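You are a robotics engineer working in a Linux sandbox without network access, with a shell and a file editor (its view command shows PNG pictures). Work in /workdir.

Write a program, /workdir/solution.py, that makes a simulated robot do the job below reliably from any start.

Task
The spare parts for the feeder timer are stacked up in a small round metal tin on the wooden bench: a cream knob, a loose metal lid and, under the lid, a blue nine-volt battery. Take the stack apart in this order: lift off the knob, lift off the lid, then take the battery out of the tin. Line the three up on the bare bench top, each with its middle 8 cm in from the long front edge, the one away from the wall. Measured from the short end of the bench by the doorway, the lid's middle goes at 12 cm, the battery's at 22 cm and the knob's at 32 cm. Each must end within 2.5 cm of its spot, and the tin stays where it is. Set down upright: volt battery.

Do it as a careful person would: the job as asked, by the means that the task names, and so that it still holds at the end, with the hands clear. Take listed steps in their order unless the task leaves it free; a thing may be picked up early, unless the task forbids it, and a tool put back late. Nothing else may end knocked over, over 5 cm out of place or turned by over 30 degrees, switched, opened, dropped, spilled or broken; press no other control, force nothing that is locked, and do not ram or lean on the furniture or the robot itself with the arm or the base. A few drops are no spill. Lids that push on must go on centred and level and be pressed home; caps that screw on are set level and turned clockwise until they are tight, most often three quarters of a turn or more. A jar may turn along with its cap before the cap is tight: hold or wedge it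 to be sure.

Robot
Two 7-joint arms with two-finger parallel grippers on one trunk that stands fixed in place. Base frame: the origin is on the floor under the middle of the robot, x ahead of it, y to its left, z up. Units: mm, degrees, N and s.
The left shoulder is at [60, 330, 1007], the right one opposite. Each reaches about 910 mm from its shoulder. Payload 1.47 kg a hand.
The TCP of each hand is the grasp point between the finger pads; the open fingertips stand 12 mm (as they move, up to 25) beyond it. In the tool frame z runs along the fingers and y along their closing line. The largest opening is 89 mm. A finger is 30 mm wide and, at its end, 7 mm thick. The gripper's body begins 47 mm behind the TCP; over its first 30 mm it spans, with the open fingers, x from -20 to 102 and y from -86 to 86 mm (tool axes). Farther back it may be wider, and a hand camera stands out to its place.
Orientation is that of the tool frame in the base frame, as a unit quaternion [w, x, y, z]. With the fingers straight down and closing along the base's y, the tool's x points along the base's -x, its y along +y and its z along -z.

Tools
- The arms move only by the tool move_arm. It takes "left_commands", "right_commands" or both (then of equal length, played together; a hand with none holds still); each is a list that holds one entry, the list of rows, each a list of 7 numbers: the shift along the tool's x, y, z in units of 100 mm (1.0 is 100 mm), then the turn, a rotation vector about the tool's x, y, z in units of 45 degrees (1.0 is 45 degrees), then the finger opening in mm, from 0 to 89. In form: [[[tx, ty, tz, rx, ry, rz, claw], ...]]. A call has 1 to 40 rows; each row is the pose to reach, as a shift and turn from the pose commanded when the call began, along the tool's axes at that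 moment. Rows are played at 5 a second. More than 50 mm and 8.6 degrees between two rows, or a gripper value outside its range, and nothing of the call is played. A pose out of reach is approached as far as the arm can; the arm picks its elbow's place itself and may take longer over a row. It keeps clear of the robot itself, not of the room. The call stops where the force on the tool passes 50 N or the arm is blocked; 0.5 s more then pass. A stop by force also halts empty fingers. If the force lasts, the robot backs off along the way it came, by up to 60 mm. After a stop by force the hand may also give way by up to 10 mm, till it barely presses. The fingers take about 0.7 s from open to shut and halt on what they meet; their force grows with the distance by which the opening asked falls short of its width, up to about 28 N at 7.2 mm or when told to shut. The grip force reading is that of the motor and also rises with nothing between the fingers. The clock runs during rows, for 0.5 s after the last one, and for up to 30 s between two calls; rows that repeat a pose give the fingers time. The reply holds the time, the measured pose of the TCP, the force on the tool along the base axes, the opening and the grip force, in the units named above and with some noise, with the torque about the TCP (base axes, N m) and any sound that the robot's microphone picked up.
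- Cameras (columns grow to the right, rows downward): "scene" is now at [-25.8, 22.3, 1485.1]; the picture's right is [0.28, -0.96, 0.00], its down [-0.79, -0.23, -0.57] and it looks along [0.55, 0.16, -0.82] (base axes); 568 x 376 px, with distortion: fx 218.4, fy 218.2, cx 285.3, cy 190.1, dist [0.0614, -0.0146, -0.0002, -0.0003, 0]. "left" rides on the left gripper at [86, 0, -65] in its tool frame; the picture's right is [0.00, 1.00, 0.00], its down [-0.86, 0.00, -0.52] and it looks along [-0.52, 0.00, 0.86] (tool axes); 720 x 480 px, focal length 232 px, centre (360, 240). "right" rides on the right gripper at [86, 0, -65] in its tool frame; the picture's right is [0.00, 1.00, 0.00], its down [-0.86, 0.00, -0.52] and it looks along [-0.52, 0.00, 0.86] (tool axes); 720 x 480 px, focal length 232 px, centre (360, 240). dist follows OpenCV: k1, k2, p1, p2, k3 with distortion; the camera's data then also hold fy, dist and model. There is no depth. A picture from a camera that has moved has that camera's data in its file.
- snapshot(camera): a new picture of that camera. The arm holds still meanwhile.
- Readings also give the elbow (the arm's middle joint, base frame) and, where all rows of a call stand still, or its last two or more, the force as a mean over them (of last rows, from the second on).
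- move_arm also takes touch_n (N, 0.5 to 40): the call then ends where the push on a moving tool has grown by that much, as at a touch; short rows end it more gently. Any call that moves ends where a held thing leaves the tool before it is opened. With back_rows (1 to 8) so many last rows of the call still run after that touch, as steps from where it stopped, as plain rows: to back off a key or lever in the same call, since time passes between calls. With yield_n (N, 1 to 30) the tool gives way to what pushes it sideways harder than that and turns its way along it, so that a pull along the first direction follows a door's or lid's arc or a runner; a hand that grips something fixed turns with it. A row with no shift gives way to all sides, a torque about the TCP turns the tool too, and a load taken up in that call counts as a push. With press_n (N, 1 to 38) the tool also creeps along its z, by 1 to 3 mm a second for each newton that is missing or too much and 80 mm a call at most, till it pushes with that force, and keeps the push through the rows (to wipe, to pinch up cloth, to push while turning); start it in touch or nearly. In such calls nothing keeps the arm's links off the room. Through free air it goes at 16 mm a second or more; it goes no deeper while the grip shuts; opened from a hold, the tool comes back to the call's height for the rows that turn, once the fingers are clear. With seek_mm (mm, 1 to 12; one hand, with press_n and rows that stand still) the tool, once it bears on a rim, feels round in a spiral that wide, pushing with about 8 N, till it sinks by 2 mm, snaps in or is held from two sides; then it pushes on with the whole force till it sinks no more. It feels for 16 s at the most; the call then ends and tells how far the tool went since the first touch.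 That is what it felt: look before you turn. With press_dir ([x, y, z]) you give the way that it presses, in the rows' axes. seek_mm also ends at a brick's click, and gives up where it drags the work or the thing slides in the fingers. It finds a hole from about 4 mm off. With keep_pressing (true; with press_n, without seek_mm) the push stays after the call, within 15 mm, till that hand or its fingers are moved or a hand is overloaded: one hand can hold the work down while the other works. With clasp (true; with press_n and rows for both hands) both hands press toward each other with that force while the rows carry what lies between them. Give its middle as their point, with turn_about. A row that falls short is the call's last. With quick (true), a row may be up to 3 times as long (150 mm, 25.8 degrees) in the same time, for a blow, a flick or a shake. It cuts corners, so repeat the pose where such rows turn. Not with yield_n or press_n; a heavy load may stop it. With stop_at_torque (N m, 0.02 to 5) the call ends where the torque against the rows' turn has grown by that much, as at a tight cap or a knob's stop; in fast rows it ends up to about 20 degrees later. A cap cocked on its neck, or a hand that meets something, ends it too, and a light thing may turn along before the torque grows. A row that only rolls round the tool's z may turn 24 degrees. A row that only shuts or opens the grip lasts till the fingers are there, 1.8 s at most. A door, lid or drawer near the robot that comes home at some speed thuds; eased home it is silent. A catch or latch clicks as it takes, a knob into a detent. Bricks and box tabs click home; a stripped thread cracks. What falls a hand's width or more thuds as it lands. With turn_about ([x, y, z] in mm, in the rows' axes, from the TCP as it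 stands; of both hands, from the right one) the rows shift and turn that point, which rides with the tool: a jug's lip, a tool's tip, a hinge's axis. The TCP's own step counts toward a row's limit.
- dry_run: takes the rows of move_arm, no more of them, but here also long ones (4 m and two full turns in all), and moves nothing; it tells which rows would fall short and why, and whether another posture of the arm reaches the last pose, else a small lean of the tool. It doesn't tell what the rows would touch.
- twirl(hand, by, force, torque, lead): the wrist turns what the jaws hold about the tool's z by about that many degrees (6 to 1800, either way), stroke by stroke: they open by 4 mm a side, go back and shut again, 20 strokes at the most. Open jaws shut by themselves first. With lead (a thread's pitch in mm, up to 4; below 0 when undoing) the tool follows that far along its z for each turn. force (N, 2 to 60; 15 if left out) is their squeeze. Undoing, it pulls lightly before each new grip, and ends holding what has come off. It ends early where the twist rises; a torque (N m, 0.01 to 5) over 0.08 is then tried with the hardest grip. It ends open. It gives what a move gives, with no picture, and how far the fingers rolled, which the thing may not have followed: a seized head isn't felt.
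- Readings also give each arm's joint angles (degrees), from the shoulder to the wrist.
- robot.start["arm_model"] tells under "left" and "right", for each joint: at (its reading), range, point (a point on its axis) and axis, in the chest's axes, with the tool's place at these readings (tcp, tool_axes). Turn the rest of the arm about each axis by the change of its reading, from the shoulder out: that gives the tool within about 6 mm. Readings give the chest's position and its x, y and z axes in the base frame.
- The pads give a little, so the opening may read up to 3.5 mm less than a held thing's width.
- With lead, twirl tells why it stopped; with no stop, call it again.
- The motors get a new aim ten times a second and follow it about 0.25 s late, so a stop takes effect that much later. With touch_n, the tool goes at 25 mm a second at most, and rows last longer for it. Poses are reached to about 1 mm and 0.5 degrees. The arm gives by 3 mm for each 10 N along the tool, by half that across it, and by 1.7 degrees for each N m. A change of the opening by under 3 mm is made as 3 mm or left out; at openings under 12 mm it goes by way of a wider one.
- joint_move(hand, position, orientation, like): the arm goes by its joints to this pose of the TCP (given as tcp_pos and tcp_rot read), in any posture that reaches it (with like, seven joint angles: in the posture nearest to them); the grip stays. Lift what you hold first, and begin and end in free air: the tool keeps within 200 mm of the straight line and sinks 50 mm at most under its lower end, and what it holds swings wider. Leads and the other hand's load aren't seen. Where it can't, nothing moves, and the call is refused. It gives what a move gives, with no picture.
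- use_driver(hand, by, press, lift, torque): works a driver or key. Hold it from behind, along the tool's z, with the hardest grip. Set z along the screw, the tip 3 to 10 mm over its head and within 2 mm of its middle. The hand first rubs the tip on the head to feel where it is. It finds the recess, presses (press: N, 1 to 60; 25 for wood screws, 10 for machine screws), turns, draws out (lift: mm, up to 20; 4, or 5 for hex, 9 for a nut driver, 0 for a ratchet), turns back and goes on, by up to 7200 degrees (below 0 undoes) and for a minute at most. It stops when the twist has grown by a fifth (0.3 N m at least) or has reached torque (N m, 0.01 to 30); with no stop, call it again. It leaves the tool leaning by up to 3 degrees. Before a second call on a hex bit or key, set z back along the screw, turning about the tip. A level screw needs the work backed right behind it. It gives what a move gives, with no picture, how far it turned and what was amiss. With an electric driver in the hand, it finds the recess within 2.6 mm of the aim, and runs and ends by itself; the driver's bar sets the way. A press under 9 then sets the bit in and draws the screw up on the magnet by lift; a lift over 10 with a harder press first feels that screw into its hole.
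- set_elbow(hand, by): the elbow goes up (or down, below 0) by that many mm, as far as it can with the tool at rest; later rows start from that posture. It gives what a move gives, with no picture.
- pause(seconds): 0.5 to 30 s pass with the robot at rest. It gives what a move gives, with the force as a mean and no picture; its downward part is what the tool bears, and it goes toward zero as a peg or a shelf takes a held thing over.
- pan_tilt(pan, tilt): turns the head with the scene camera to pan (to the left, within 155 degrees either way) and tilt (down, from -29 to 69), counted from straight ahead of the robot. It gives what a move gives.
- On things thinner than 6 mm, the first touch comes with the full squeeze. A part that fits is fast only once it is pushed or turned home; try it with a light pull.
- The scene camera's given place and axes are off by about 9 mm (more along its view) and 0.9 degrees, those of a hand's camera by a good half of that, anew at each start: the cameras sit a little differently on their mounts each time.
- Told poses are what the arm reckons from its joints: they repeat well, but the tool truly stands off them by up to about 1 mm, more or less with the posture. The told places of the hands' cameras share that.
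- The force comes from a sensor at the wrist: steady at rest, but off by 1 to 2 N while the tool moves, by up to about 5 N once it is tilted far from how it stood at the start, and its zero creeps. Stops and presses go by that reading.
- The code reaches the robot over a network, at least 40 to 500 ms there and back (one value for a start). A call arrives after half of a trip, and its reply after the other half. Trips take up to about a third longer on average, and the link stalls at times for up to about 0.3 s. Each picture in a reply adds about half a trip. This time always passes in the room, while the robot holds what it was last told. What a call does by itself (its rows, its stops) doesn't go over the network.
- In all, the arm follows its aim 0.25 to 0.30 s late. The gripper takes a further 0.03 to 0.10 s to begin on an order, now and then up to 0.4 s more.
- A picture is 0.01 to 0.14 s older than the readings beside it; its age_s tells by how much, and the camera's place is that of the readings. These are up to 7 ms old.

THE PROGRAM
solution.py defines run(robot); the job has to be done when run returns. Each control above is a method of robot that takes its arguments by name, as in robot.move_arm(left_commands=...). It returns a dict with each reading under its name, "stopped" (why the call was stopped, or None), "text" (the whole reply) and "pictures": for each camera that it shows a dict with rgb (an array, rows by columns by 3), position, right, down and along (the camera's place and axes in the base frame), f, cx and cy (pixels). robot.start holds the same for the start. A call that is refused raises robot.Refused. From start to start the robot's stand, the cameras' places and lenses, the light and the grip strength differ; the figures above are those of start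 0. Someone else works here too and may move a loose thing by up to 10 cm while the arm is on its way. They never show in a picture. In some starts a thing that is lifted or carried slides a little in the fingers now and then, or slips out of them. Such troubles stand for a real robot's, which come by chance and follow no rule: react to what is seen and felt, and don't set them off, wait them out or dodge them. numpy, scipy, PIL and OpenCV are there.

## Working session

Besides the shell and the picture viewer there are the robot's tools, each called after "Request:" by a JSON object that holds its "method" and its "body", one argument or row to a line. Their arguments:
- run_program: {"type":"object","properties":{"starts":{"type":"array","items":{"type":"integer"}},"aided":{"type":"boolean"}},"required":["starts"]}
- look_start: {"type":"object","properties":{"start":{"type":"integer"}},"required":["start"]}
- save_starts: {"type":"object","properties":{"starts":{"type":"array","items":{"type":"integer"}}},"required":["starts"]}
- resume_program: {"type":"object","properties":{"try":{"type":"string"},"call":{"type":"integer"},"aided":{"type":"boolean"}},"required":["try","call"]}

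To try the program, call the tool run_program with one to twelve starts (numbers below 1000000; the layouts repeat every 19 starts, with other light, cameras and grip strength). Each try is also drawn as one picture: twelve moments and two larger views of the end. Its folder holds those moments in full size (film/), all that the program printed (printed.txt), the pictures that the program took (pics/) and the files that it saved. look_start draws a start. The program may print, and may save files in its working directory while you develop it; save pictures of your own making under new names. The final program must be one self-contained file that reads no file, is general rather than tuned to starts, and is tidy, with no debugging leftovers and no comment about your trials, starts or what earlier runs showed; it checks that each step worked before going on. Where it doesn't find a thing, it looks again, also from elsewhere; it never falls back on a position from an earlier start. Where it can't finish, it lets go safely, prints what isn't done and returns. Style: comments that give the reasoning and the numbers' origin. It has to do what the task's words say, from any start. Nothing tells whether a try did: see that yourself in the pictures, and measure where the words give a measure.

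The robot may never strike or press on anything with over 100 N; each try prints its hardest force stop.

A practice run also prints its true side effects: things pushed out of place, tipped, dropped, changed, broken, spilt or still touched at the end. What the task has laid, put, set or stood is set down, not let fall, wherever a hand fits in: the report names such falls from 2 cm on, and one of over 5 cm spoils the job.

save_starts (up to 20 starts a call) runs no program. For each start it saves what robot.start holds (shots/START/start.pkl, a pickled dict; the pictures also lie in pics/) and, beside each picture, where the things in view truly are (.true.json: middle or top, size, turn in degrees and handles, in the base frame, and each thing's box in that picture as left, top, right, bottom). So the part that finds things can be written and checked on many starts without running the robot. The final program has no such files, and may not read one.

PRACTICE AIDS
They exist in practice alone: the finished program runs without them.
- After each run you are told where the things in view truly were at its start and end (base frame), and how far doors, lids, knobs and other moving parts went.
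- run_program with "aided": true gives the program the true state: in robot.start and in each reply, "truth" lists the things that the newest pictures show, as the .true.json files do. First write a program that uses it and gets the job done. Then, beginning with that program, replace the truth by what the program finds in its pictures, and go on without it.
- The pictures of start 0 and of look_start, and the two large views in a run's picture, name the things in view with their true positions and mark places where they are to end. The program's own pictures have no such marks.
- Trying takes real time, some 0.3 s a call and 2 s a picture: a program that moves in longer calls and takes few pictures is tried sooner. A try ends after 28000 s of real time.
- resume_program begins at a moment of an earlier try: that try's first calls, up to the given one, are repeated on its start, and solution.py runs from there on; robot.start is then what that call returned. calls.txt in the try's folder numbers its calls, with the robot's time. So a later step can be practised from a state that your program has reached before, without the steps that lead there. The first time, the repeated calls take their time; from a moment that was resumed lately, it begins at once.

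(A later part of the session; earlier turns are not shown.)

Request:
{"method": "run_program", "body": {
  "starts": [42,43,44,45,46,47],
  "aided": true
}}

```text
start 42: the program ran to its end; ended at 369 s after 206 calls; force stops 0; side effects: none; picture: runs/018_start42/film.png
truly, at the start (base frame, mm): cream guitar knob middle [658.0, 21.0, 939.0], turned 45.0 degrees; archery bench top [1146.0, 339.0, 880.0], turned 45.0 degrees; split shot tin lid middle [658.0, 21.0, 925.0], turned 45.0 degrees; split shot tin middle [658.0, 21.0, 895.0], turned 45.0 degrees; grain scale tare button middle [535.0, -120.0, 902.0], slid to -0.0 (shut 0.0, open 3.0); grain scale power button middle [587.0, -68.0, 902.0], slid to -0.0 (shut 0.0, open 3.0); grain scale middle [594.0, -127.0, 889.0], turned -135.0 degrees; feeder run time dial middle [694.0, -192.0, 915.0], turned to 0.0 degrees (shut 0.0, open 180.0); feeder spinner plate middle [771.0, -219.0, 997.0], turned to 0.0 degrees (shut 0.0, open 360.0)
truly, at the end (base frame, mm): cream guitar knob middle [640.0, 165.0, 887.0], turned 76.0 degrees; split shot tin lid middle [499.0, 27.0, 886.0], turned 53.0 degrees; blue nine volt battery middle [571.0, 98.0, 902.0], turned 75.0 degrees; split shot tin middle [645.0, 31.0, 895.0], turned 41.0 degrees; grain scale power button middle [587.0, -68.0, 902.0], slid to -0.0 (shut 0.0, open 3.0); red memory card middle [749.0, 175.0, 881.0], turned -125.0 degrees; grain scale tare button middle [535.0, -120.0, 902.0], slid to -0.0 (shut 0.0, open 3.0); grain scale middle [594.0, -127.0, 889.0], turned -135.0 degrees; blue memory card middle [801.0, 213.0, 881.0], turned -145.0 degrees; game feeder timer test button middle [749.0, -141.0,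 910.0], slid to -0.0 (shut 0.0, open 3.0); card viewer middle [877.0, 99.0, 898.0], turned -135.0 degrees; feeder run time dial middle [694.0, -192.0, 915.0], turned to 0.0 degrees (shut 0.0, open 180.0); feeder spinner plate middle [771.0, -219.0, 997.0], turned to 0.0 degrees (shut 0.0, open 360.0); game feeder timer middle [771.0, -219.0, 930.0], turned -135.0 degrees; fan light switch middle [680.0, -570.0, 1195.0], turned to -0.0 degrees (shut 0.0, open 50.0); box call paddle middle [917.0, 365.0, 919.0], turned to 0.0 degrees (shut 0.0, open 46.0)
truly, parts that move: grain scale tare button slides from 0 (shut) to 3 (open) mm: -0 at the start, -0 to -0 on the way, -0 at the end; grain scale power button slides from 0 (shut) to 3 (open) mm: -0 at the start, -0 to -0 on the way, -0 at the end; feeder run time dial turns from 0 (shut) to 180 (open) degrees: 0 at the start, 0 to 0 on the way, 0 at the end; feeder spinner plate turns from 0 (shut) to 360 (open) degrees: 0 at the start, 0 to 0 on the way, 0 at the end; fan light switch turns from 0 (shut) to 50 (open) degrees: -0 at the start, -0 to -0 on the way, -0 at the end; game feeder timer test button slides from 0 (shut) to 3 (open) mm: -0 at the start, -0 to -0 on the way, -0 at the end; card viewer erase button slides from 0 (shut) to 3 (open) mm: -0 at the start, -0 to -0 on the way, -0 at the end; card viewer next button slides from 0 (shut) to 3 (open) mm: -0 at the start, -0 to -0 on the way, -0 at the end
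K drop0.53 lost K110 K110 K110 L drop0.56 lost L B drop0.59 slipout@172 lost B

start 43: the program ran to its end; ended at 287 s after 156 calls; force stops 0; side effects: none; picture: runs/018_start43/film.png
truly, at the start (base frame, mm): cream guitar knob middle [552.0, -14.0, 939.0], turned 45.0 degrees; archery bench top [1040.0, 304.0, 880.0], turned 45.0 degrees; split shot tin lid middle [552.0, -14.0, 925.0], turned 45.0 degrees; blue nine volt battery middle [552.0, -14.0, 906.0], turned 45.0 degrees; split shot tin middle [552.0, -14.0, 895.0], turned 45.0 degrees; grain scale tare button middle [428.0, -156.0, 902.0], slid to -0.0 (shut 0.0, open 3.0); grain scale power button middle [481.0, -103.0, 902.0], slid to -0.0 (shut 0.0, open 3.0); grain scale middle [488.0, -163.0, 889.0], turned -135.0 degrees; feeder run time dial middle [588.0, -228.0, 915.0], turned to 0.0 degrees (shut 0.0, open 180.0); feeder spinner plate middle [665.0, -255.0, 997.0], turned to 0.0 degrees (shut 0.0, open 360.0); game feeder timer test button middle [643.0, -176.0, 910.0], slid to -0.0 (shut 0.0, open 3.0); game feeder timer middle [665.0, -255.0, 930.0], turned -135.0 degrees; orange trail tape roll middle [700.0, -289.0, 1312.0], turned -134.0 degrees; red memory card middle [642.0, 139.0, 881.0], turned -125.0 degrees
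truly, at the end (base frame, mm): cream guitar knob middle [533.0, 134.0, 887.0], turned 45.0 degrees; split shot tin lid middle [390.0, -6.0, 886.0], turned 48.0 degrees; blue nine volt battery middle [462.0, 65.0, 902.0], turned -45.0 degrees; split shot tin middle [552.0, -14.0, 895.0], turned 45.0 degrees; grain scale power button middle [481.0, -103.0, 902.0], slid to -0.0 (shut 0.0, open 3.0); red memory card middle [642.0, 139.0, 881.0], turned -125.0 degrees; grain scale tare button middle [428.0, -156.0, 902.0], slid to -0.0 (shut 0.0, open 3.0); grain scale middle [488.0, -163.0, 889.0], turned -135.0 degrees; card viewer erase button middle [718.0, 53.0, 908.0], slid to -0.0 (shut 0.0, open 3.0); blue memory card middle [695.0, 178.0, 881.0], turned -145.0 degrees; card viewer next button middle [750.0, 85.0, 908.0], slid to -0.0 (shut 0.0, open 3.0); game feeder timer test button middle [643.0, -176.0, 910.0], slid to -0.0 (shut 0.0, open 3.0); card viewer middle [771.0, 63.0, 898.0], turned -135.0 degrees; feeder run time dial middle [588.0, -228.0, 915.0], turned to 0.0 degrees (shut 0.0, open 180.0); card viewer power button middle [781.0, 117.0, 908.0], slid to -0.0 (shut 0.0, open 3.0); feeder spinner plate middle [665.0, -255.0, 997.0], turned to 0.0 degrees (shut 0.0, open 360.0)
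truly, parts that move: grain scale tare button slides from 0 (shut) to 3 (open) mm: -0 at the start, -0 to -0 on the way, -0 at the end; grain scale power button slides from 0 (shut) to 3 (open) mm: -0 at the start, -0 to -0 on the way, -0 at the end; feeder run time dial turns from 0 (shut) to 180 (open) degrees: 0 at the start, 0 to 0 on the way, 0 at the end; feeder spinner plate turns from 0 (shut) to 360 (open) degrees: 0 at the start, 0 to 0 on the way, 0 at the end; game feeder timer test button slides from 0 (shut) to 3 (open) mm: -0 at the start, -0 to -0 on the way, -0 at the end; card viewer erase button slides from 0 (shut) to 3 (open) mm: -0 at the start, -0 to -0 on the way, -0 at the end; card viewer next button slides from 0 (shut) to 3 (open) mm: -0 at the start, -0 to -0 on the way, -0 at the end; trail camera latch turns from 0 (shut) to 90 (open) degrees: 0 at the start, 0 to 0 on the way, 0 at the end
K drop0.11 lost K L drop0.69 lost L B drop0.35 lost B90

start 44: the program ran to its end; ended at 359 s after 178 calls; force stops 0; side effects: none; picture: runs/018_start44/film.png
truly, at the start (base frame, mm): cream guitar knob middle [587.0, 21.0, 939.0], turned 45.0 degrees; archery bench top [1075.0, 339.0, 880.0], turned 45.0 degrees; split shot tin lid middle [587.0, 21.0, 925.0], turned 45.0 degrees; split shot tin middle [587.0, 21.0, 895.0], turned 45.0 degrees; grain scale tare button middle [464.0, -120.0, 902.0], slid to -0.0 (shut 0.0, open 3.0); grain scale power button middle [516.0, -68.0, 902.0], slid to -0.0 (shut 0.0, open 3.0); grain scale middle [523.0, -127.0, 889.0], turned -135.0 degrees; feeder run time dial middle [623.0, -192.0, 915.0], turned to 0.0 degrees (shut 0.0, open 180.0); feeder spinner plate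 middle [700.0, -219.0, 997.0], turned to 0.0 degrees (shut 0.0, open 360.0); game feeder timer test button middle [678.0, -141.0, 910.0], slid to -0.0 (shut 0.0, open 3.0); game feeder timer middle [700.0, -219.0, 930.0], turned -135.0 degrees; red memory card middle [678.0, 175.0, 881.0], turned -125.0 degrees
truly, at the end (base frame, mm): cream guitar knob middle [573.0, 182.0, 887.0], turned -105.0 degrees; split shot tin lid middle [425.0, 28.0, 886.0], turned 52.0 degrees; blue nine volt battery middle [497.0, 101.0, 902.0], turned -45.0 degrees; split shot tin middle [587.0, 21.0, 895.0], turned 45.0 degrees; grain scale power button middle [516.0, -68.0, 902.0], slid to -0.0 (shut 0.0, open 3.0); red memory card middle [678.0, 175.0, 881.0], turned -125.0 degrees; grain scale tare button middle [464.0, -120.0, 902.0], slid to -0.0 (shut 0.0, open 3.0); grain scale middle [523.0, -127.0, 889.0], turned -135.0 degrees; card viewer erase button middle [753.0, 88.0, 908.0], slid to -0.0 (shut 0.0, open 3.0); blue memory card middle [730.0, 213.0, 881.0], turned -145.0 degrees; card viewer next button middle [785.0, 120.0, 908.0], slid to -0.0 (shut 0.0, open 3.0); game feeder timer test button middle [678.0, -141.0, 910.0], slid to -0.0 (shut 0.0, open 3.0); card viewer middle [806.0, 99.0, 898.0], turned -135.0 degrees; feeder run time dial middle [623.0, -192.0, 915.0], turned to 0.0 degrees (shut 0.0, open 180.0); card viewer power button middle [817.0, 152.0, 908.0], slid to -0.0 (shut 0.0, open 3.0); feeder spinner plate middle [700.0, -219.0, 997.0], turned to 0.0 degrees (shut 0.0, open 360.0)
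truly, parts that move: grain scale tare button slides from 0 (shut) to 3 (open) mm: -0 at the start, -0 to -0 on the way, -0 at the end; grain scale power button slides from 0 (shut) to 3 (open) mm: -0 at the start, -0 to -0 on the way, -0 at the end; feeder run time dial turns from 0 (shut) to 180 (open) degrees: 0 at the start, 0 to 0 on the way, 0 at the end; feeder spinner plate turns from 0 (shut) to 360 (open) degrees: 0 at the start, 0 to 0 on the way, 0 at the end; game feeder timer test button slides from 0 (shut) to 3 (open) mm: -0 at the start, -0 to -0 on the way, -0 at the end; card viewer erase button slides from 0 (shut) to 3 (open) mm: -0 at the start, -0 to -0 on the way, -0 at the end; card viewer next button slides from 0 (shut) to 3 (open) mm: -0 at the start, -0 to -0 on the way, -0 at the end; card viewer power button slides from 0 (shut) to 3 (open) mm: -0 at the start, -0 to -0 on the way, -0 at the end
K drop0.51 lost K110 K111 L drop0.08 lost L B drop0.31 lost B90

start 45: the program ran to its end; ended at 327 s after 183 calls; force stops 0; side effects: none; picture: runs/018_start45/film.png
truly, at the start (base frame, mm): cream guitar knob middle [622.0, -14.0, 939.0], turned 45.0 degrees; archery bench top [1110.0, 304.0, 880.0], turned 45.0 degrees; split shot tin lid middle [622.0, -14.0, 925.0], turned 45.0 degrees; blue nine volt battery middle [622.0, -14.0, 906.0], turned 45.0 degrees; split shot tin middle [622.0, -14.0, 895.0], turned 45.0 degrees; grain scale tare button middle [499.0, -156.0, 902.0], slid to -0.0 (shut 0.0, open 3.0); grain scale power button middle [552.0, -103.0, 902.0], slid to -0.0 (shut 0.0, open 3.0); grain scale middle [559.0, -163.0, 889.0], turned -135.0 degrees; feeder run time dial middle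 [659.0, -227.0, 915.0], turned to 0.0 degrees (shut 0.0, open 180.0); game feeder timer test button middle [713.0, -176.0, 910.0], slid to -0.0 (shut 0.0, open 3.0); feeder spinner plate middle [735.0, -255.0, 997.0], turned to 0.0 degrees (shut 0.0, open 360.0); red memory card middle [713.0, 139.0, 881.0], turned -125.0 degrees; game feeder timer middle [735.0, -255.0, 930.0], turned -135.0 degrees
truly, at the end (base frame, mm): cream guitar knob middle [604.0, 135.0, 887.0], turned 42.0 degrees; archery bench top [1110.0, 304.0, 880.0], turned 45.0 degrees; split shot tin lid middle [462.0, -6.0, 886.0], turned 47.0 degrees; blue nine volt battery middle [534.0, 66.0, 902.0], turned 45.0 degrees; split shot tin middle [618.0, -16.0, 895.0], turned 48.0 degrees; grain scale power button middle [552.0, -103.0, 902.0], slid to -0.0 (shut 0.0, open 3.0); red memory card middle [713.0, 139.0, 881.0], turned -125.0 degrees; grain scale tare button middle [499.0, -156.0, 902.0], slid to -0.0 (shut 0.0, open 3.0); grain scale middle [559.0, -163.0, 889.0], turned -135.0 degrees; blue memory card middle [766.0, 178.0, 881.0], turned -145.0 degrees; game feeder timer test button middle [713.0, -176.0, 910.0], slid to -0.0 (shut 0.0, open 3.0); card viewer middle [841.0, 64.0, 898.0], turned -135.0 degrees; feeder run time dial middle [659.0, -227.0, 915.0], turned to 0.0 degrees (shut 0.0, open 180.0); feeder spinner plate middle [735.0, -255.0, 997.0], turned to 0.0 degrees (shut 0.0, open 360.0); game feeder timer middle [735.0, -255.0, 930.0], turned -135.0 degrees; box call paddle middle [882.0, 330.0, 919.0], turned to 0.0 degrees (shut 0.0, open 46.0)
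truly, parts that move: grain scale tare button slides from 0 (shut) to 3 (open) mm: -0 at the start, -0 to -0 on the way, -0 at the end; grain scale power button slides from 0 (shut) to 3 (open) mm: -0 at the start, -0 to -0 on the way, -0 at the end; feeder run time dial turns from 0 (shut) to 180 (open) degrees: 0 at the start, 0 to 0 on the way, 0 at the end; game feeder timer test button slides from 0 (shut) to 3 (open) mm: -0 at the start, -0 to -0 on the way, -0 at the end; feeder spinner plate turns from 0 (shut) to 360 (open) degrees: 0 at the start, 0 to 0 on the way, 0 at the end; card viewer erase button slides from 0 (shut) to 3 (open) mm: -0 at the start, -0 to -0 on the way, -0 at the end; card viewer next button slides from 0 (shut) to 3 (open) mm: -0 at the start, -0 to -0 on the way, -0 at the end; card viewer power button slides from 0 (shut) to 3 (open) mm: -0 at the start, -0 to -0 on the way, -0 at the end
K drop0.75 lost K L drop0.65 lost L B slipout@131 lost B slipout@147 lost B89

start 46: the program ran to its end; ended at 334 s after 162 calls; force stops 0; side effects: none; picture: runs/018_start46/film.png
truly, at the start (base frame, mm): cream guitar knob middle [658.0, 21.0, 939.0], turned 45.0 degrees; archery bench top [1146.0, 339.0, 880.0], turned 45.0 degrees; split shot tin lid middle [658.0, 21.0, 925.0], turned 45.0 degrees; blue nine volt battery middle [658.0, 21.0, 906.0], turned 45.0 degrees; split shot tin middle [658.0, 21.0, 895.0], turned 45.0 degrees; grain scale tare button middle [535.0, -120.0, 902.0], slid to -0.0 (shut 0.0, open 3.0); grain scale power button middle [587.0, -68.0, 902.0], slid to -0.0 (shut 0.0, open 3.0); grain scale middle [594.0, -127.0, 889.0], turned -135.0 degrees; feeder run time dial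 middle [694.0, -192.0, 915.0], turned to 0.0 degrees (shut 0.0, open 180.0); feeder spinner plate middle [771.0, -219.0, 997.0], turned to 0.0 degrees (shut 0.0, open 360.0); game feeder timer test button middle [749.0, -141.0, 910.0], slid to -0.0 (shut 0.0, open 3.0)
truly, at the end (base frame, mm): cream guitar knob middle [641.0, 170.0, 887.0], turned 43.0 degrees; split shot tin lid middle [498.0, 30.0, 886.0], turned 49.0 degrees; blue nine volt battery middle [570.0, 100.0, 902.0], turned 45.0 degrees; split shot tin middle [658.0, 21.0, 895.0], turned 45.0 degrees; grain scale power button middle [587.0, -68.0, 902.0], slid to -0.0 (shut 0.0, open 3.0); red memory card middle [749.0, 175.0, 881.0], turned -125.0 degrees; grain scale tare button middle [535.0, -120.0, 902.0], slid to -0.0 (shut 0.0, open 3.0); grain scale middle [594.0, -127.0, 889.0], turned -135.0 degrees; blue memory card middle [801.0, 213.0, 881.0], turned -145.0 degrees; game feeder timer test button middle [749.0, -141.0, 910.0], slid to -0.0 (shut 0.0, open 3.0); card viewer middle [877.0, 99.0, 898.0], turned -135.0 degrees; feeder run time dial middle [694.0, -192.0, 915.0], turned to 0.0 degrees (shut 0.0, open 180.0); feeder spinner plate middle [771.0, -219.0, 997.0], turned to 0.0 degrees (shut 0.0, open 360.0); game feeder timer middle [771.0, -219.0, 930.0], turned -135.0 degrees; box call paddle middle [917.0, 365.0, 919.0], turned to 0.0 degrees (shut 0.0, open 46.0); fan light switch middle [680.0, -570.0, 1195.0], turned to -0.0 degrees (shut 0.0, open 50.0)
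truly, parts that move: grain scale tare button slides from 0 (shut) to 3 (open) mm: -0 at the start, -0 to -0 on the way, -0 at the end; grain scale power button slides from 0 (shut) to 3 (open) mm: -0 at the start, -0 to -0 on the way, -0 at the end; feeder run time dial turns from 0 (shut) to 180 (open) degrees: 0 at the start, 0 to 0 on the way, 0 at the end; feeder spinner plate turns from 0 (shut) to 360 (open) degrees: 0 at the start, 0 to 0 on the way, 0 at the end; game feeder timer test button slides from 0 (shut) to 3 (open) mm: -0 at the start, -0 to -0 on the way, -0 at the end; card viewer erase button slides from 0 (shut) to 3 (open) mm: -0 at the start, -0 to -0 on the way, -0 at the end; card viewer next button slides from 0 (shut) to 3 (open) mm: -0 at the start, -0 to -0 on the way, -0 at the end; card viewer power button slides from 0 (shut) to 3 (open) mm: -0 at the start, -0 to -0 on the way, -0 at the end
K drop0.59 lost K L drop0.69 lost L B drop0.55 lost B

start 47: the program ran to its end; ended at 344 s after 169 calls; force stops 0; side effects: none; picture: runs/018_start47/film.png
truly, at the start (base frame, mm): cream guitar knob middle [552.0, -14.0, 939.0], turned 45.0 degrees; archery bench top [1039.0, 304.0, 880.0], turned 45.0 degrees; split shot tin lid middle [552.0, -14.0, 925.0], turned 45.0 degrees; split shot tin middle [552.0, -14.0, 895.0], turned 45.0 degrees; grain scale tare button middle [429.0, -156.0, 902.0], slid to -0.0 (shut 0.0, open 3.0); grain scale power button middle [481.0, -103.0, 902.0], slid to -0.0 (shut 0.0, open 3.0); grain scale middle [488.0, -163.0, 889.0], turned -135.0 degrees; feeder run time dial middle [588.0, -227.0, 915.0], turned to 0.0 degrees (shut 0.0, open 180.0); feeder spinner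 plate middle [665.0, -255.0, 997.0], turned to 0.0 degrees (shut 0.0, open 360.0); game feeder timer test button middle [643.0, -176.0, 910.0], slid to -0.0 (shut 0.0, open 3.0); game feeder timer middle [665.0, -255.0, 930.0], turned -135.0 degrees; red memory card middle [642.0, 139.0, 881.0], turned -125.0 degrees
truly, at the end (base frame, mm): cream guitar knob middle [534.0, 135.0, 887.0], turned 43.0 degrees; split shot tin lid middle [392.0, -5.0, 886.0], turned 48.0 degrees; blue nine volt battery middle [463.0, 64.0, 902.0], turned 75.0 degrees; split shot tin middle [554.0, -13.0, 895.0], turned 45.0 degrees; grain scale power button middle [481.0, -103.0, 902.0], slid to -0.0 (shut 0.0, open 3.0); red memory card middle [642.0, 139.0, 881.0], turned -125.0 degrees; grain scale tare button middle [429.0, -156.0, 902.0], slid to -0.0 (shut 0.0, open 3.0); grain scale middle [488.0, -163.0, 889.0], turned -135.0 degrees; blue memory card middle [695.0, 178.0, 881.0], turned -145.0 degrees; game feeder timer test button middle [643.0, -176.0, 910.0], slid to -0.0 (shut 0.0, open 3.0); card viewer middle [771.0, 64.0, 898.0], turned -135.0 degrees; feeder run time dial middle [588.0, -227.0, 915.0], turned to 0.0 degrees (shut 0.0, open 180.0); card viewer power button middle [781.0, 117.0, 908.0], slid to -0.0 (shut 0.0, open 3.0); feeder spinner plate middle [665.0, -255.0, 997.0], turned to 0.0 degrees (shut 0.0, open 360.0); game feeder timer middle [665.0, -255.0, 930.0], turned -135.0 degrees; den light switch middle [676.0, -503.0, 1205.0], turned to 50.0 degrees (shut 0.0, open 50.0)
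truly, parts that move: grain scale tare button slides from 0 (shut) to 3 (open) mm: -0 at the start, -0 to -0 on the way, -0 at the end; grain scale power button slides from 0 (shut) to 3 (open) mm: -0 at the start, -0 to -0 on the way, -0 at the end; feeder run time dial turns from 0 (shut) to 180 (open) degrees: 0 at the start, 0 to 0 on the way, 0 at the end; feeder spinner plate turns from 0 (shut) to 360 (open) degrees: 0 at the start, 0 to 0 on the way, 0 at the end; game feeder timer test button slides from 0 (shut) to 3 (open) mm: -0 at the start, -0 to -0 on the way, -0 at the end; den light switch turns from 0 (shut) to 50 (open) degrees: 50 at the start, 50 to 50 on the way, 50 at the end; card viewer erase button slides from 0 (shut) to 3 (open) mm: -0 at the start, -0 to -0 on the way, -0 at the end; card viewer next button slides from 0 (shut) to 3 (open) mm: -0 at the start, -0 to -0 on the way, -0 at the end
K drop0.59 lost K L drop0.46 lost L B drop0.64 lost B89
```

```bash
cd /workdir && ls && wc -l src/*.py
```

```text
aided1.py
bench.py
build.py
built.py
cal_test.py
cases.py
collect.py
data.py
dev_tail.py
ed.py
faults.py
fing_test.py
mont.py
pics
rep.py
runs
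shots
solution.py
src
src_v1
start0
summ.py
t1.py
t10.py
t11.py
t12.py
t13.py
t14.py
t2.py
t3.py
t4.py
t5.py
t6.py
t7.py
t8.py
t9.py
t_fit.py
t_search.py
v
   59 src/p1_head.py
   39 src/p2_gripper.py
  106 src/p3_view.py
  115 src/p4_bench.py
  282 src/p5_parts.py
   95 src/p6_arm.py
  164 src/p7_plan.py
  293 src/p8_job.py
 1153 total
```

```bash
cd /workdir && cat src/p1_head.py src/p2*.py src/p3*.py
```

```text
"""Take the stack in the tin apart and line its three parts up on the bench.

The left arm does the work and its hand camera does the looking. The program
finds the bench's corner, then for knob, lid and battery in turn fits a model of
the part to pictures from several sides, picks it up, sets it down by touch and
looks again. A part that is not upright on its spot is simply picked up anew from
wherever it is seen, which covers slips, drops and things moved by someone else.

Lengths are in mm, angles in degrees, forces in N, all in the robot's base frame.
"""
import copy
import itertools
from dataclasses import dataclass
from functools import cached_property

import cv2
import numpy as np
from scipy.optimize import least_squares, minimize
from scipy.spatial.transform import Rotation

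UP = np.array([0.0, 0.0, 1.0])
RANDOM = np.random.default_rng(0)


class GiveUp(Exception):
    """The job cannot go on; the message says why."""


def unit(vectors):
    return vectors / (np.linalg.norm(vectors, axis=-1, keepdims=True) + 1e-9)


def ramp(values, low, high):
    """0 below low, 1 above high, straight in between."""
    return np.clip((values - low) / (high - low), 0, 1)


def turn(axes, angles):
    """Rotation matrices from Euler angles (capital axes ride with the body)."""
    return Rotation.from_euler(axes, angles, degrees=True).as_matrix()


def heading(yaw):
    return turn("Z", yaw)[:, 0]


def hand_axes(yaw, pitch=0, roll=0):
    """Tool axes with the fingers down and the camera looking toward yaw.

    pitch leans the hand about its closing line, the camera's side up; roll tips that line.
    """
    return turn("ZXY", [yaw, roll, 180 + pitch])


def lattice(*axes):
    """All combinations of the given coordinates, as an array of points."""
    return np.stack(np.meshgrid(*axes, indexing="ij"), -1).astype(float)


# ---------------------------------------------------------------- the gripper

PALM = ((-20, -86, -52), (30, 86, -47))  # the part of the body that the hand camera can see


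def tip_reach(opening):
    """How far the fingertips stand beyond the TCP.

    The fingers swing on links: 12 mm when open and 25 when shut by the robot's
    description, with the values between measured on the gripper.
    """
    return float(np.interp(opening, [17, 36, 50, 66, 78, 89], [25, 24.4, 22.9, 19.6, 16.2, 12.3]))


def finger_boxes(opening):
    """(low corner, high corner) in tool axes of each finger's plate, carrier and links.

    The plate is the described 30 by 7 mm; the rest is measured in the hand
    camera's picture and rounded up.
    """
    half, tip = opening / 2, tip_reach(opening)
    sections = [(15, 7, tip - 20, tip), (17, 15, tip - 45, tip - 20), (20, 45, -47, tip - 42)]
    return [((-wide, side * half, back), (wide, side * (half + thick), front))
            for side in (-1, 1) for wide, thick, back, front in sections]


def hand_points(opening, width):
    """Points all through the hand, in tool axes, as it closes from opening to width."""
    body = ((-20, -86, -80), (102, 86, -47))  # as described
    boxes = finger_boxes(opening) + finger_boxes(width) + [body]
    points = []
    for (low, high), spacing in zip(boxes, [4, 7, 14] * 4 + [18]):
        counts = np.abs(np.subtract(high, low)) // spacing + 2
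        points.append(lattice(*map(np.linspace, low, high, counts.astype(int))).reshape(-1, 3))
    # The wrist, which matters when the hand leans far over: 110 mm thick is on the safe side.
    points += [[55 * heading(yaw) - back * UP for yaw in range(0, 360, 30)] for back in range(80, 300, 50)]
    return np.vstack(points)


# ----------------------------------------------------------------- the camera

def sample(image, pixels):
    """The image at fractional pixels (rows of them); NaN outside the picture."""
    return cv2.remap(image, pixels.astype(np.float32), None, cv2.INTER_LINEAR,
                     borderValue=(np.nan,) * 4)


class View:
    """A picture of the hand camera, with the hand's pose and opening at that time."""

    def __init__(self, picture, tcp, tool, opening):
        self.tcp, self.tool, self.opening = tcp, tool, opening
        self.position = np.array(picture["position"], float)
        axes = np.array([picture["right"], picture["down"], picture["along"]]).T
        self.axes = Rotation.from_matrix(axes).as_matrix()
        self.focal = picture["f"]
        # The given centre counts from the picture's edge, OpenCV from the first pixel's middle.
        self.centre = np.array([picture["cx"], picture["cy"]]) - 0.5

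        # Logarithms make colour ratios independent of light and shade; the added
        # 6 grey levels keep the grain in dark places from counting as colour.
        rgb = cv2.GaussianBlur(picture["rgb"].astype(np.float32), (0, 0), 0.7)
        red, green, blue = np.log(rgb + 6).transpose(2, 0, 1)
        self.light = green
        self.colour = np.dstack([green, blue - red, 2 * green - red - blue])  # light, blueness, greenness

    def project(self, points):
        local = (points - self.position) @ self.axes
        return local[..., :2] / np.maximum(local[..., 2:], 1) * self.focal + self.centre

    def project_tool(self, points):
        return self.project(self.tcp + points @ self.tool.T)

    def turned(self, by):
        """This picture with the camera swung about the TCP, which leaves the fingers where they show."""
        view, swing = copy.copy(self), Rotation.from_rotvec(self.tool @ by, degrees=True).as_matrix()
        view.position, view.axes = self.tcp + swing @ (self.position - self.tcp), swing @ self.axes
        return view

    def correct(self, mount_shift):
        """Put the camera where it truly is and blank out the gripper, so that it
        counts neither for nor against anything."""
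        self.position = self.position + self.tool @ mount_shift
        mask = np.zeros(self.light.shape, np.uint8)
        for low, high in finger_boxes(self.opening) + [PALM]:
            corners = self.project_tool(lattice(*zip(low, high)).reshape(-1, 3))
            cv2.fillConvexPoly(mask, cv2.convexHull(corners.astype(np.int32)), 1)
        self.colour[cv2.dilate(mask, np.ones((9, 9), np.uint8)) > 0] = np.nan


def finger_outline(opening):
    """Points on the fingers' outline as the hand camera sees it, the outline's way
    there and the way off the finger, in tool axes (measured on the gripper)."""
    half, end = opening / 2 + 0.12, tip_reach(opening) - 3.37
    edges = [((16.35, half + 6.75, end - 17), (16.35, half + 6.75, end - 2), 10, (0, 1, 0)),  # back
             ((16.35, half + 3.3, end), (16.35, half + 5.75, end), 4, (0, 0, 1)),  # tip
             ((9, half, end + 1.21), (-9, half, end + 1.21), 10, (0, -1, 0)),  # pad's end
             ((-14.1, half, end - 7), (-14.1, half, end - 27), 10, (0, -1, 0))]  # pad's far side
    points = np.vstack([np.linspace(a, b, n) for a, b, n, _ in edges])
    along = np.vstack([np.tile(unit(np.subtract(b, a)), (n, 1)) for a, b, n, _ in edges])
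    outward = np.vstack([np.tile(out, (n, 1)) for _, _, n, out in edges])
    return [np.vstack([a, a * [1, -1, 1]]) for a in (points, along, outward)]


def measure_mount_shift(views):
    """How far the camera sits off its told place, in tool axes.

    It is off by 5 mm or so, but the black fingers show in its pictures and their
    place is known, so lining up their outline ties the camera to the TCP to about
    1 mm. What the mount's small turn does at the fingers is taken up in this shift.
    """
    outlines = []
    for view in views:
        points, along, outward = finger_outline(view.opening)
        pixels = view.project_tool(points)
        normals = unit(view.project_tool(points + 0.1 * along) - pixels)[:, ::-1] * [1, -1]
        side = np.sum((view.project_tool(points + 0.1 * outward) - pixels) * normals, 1)
        outlines.append((view, points, normals * np.sign(side)[:, None]))

    # Coarse: of the shifts up to three times that error, the one with the best dark-to-light step.
    shifts = lattice(*[np.arange(-15, 16)] * 3).reshape(-1, 3)
    contrast = 0
    for view, points, normals in outlines:
        pixels = view.project_tool(points - shifts[:, None])
        light = cv2.GaussianBlur(view.light, (0, 0), 1.3)
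        contrast += np.mean(sample(light, pixels + 2 * normals) - sample(light, pixels - 2 * normals), 1)
    error = shifts[np.nanargmax(contrast)]

    def misfit(shift, edges):
        return np.concatenate([np.sum((view.project_tool(points - shift) - edge) * normals, 1)
                               for (view, points, normals), edge in zip(outlines, edges)])

    # Fine: find each point's edge to a fraction of a pixel, and fit the shift to those.
    for reach in (4, 2):
        steps, edges = np.arange(-reach, reach + 0.01, 0.125), []
        for view, points, normals in outlines:
            pixels = view.project_tool(points - error)
            line = pixels[:, None] + normals[:, None] * steps[:, None]
            grey, gap = np.exp(view.light), 0.75 * normals[:, None]
            rise = sample(grey, line + gap) - sample(grey, line - gap)
            edges.append(pixels + normals * steps[rise.argmax(1), None])
        error = least_squares(misfit, error, args=(edges,), loss="cauchy", f_scale=0.5).x
    return error
```

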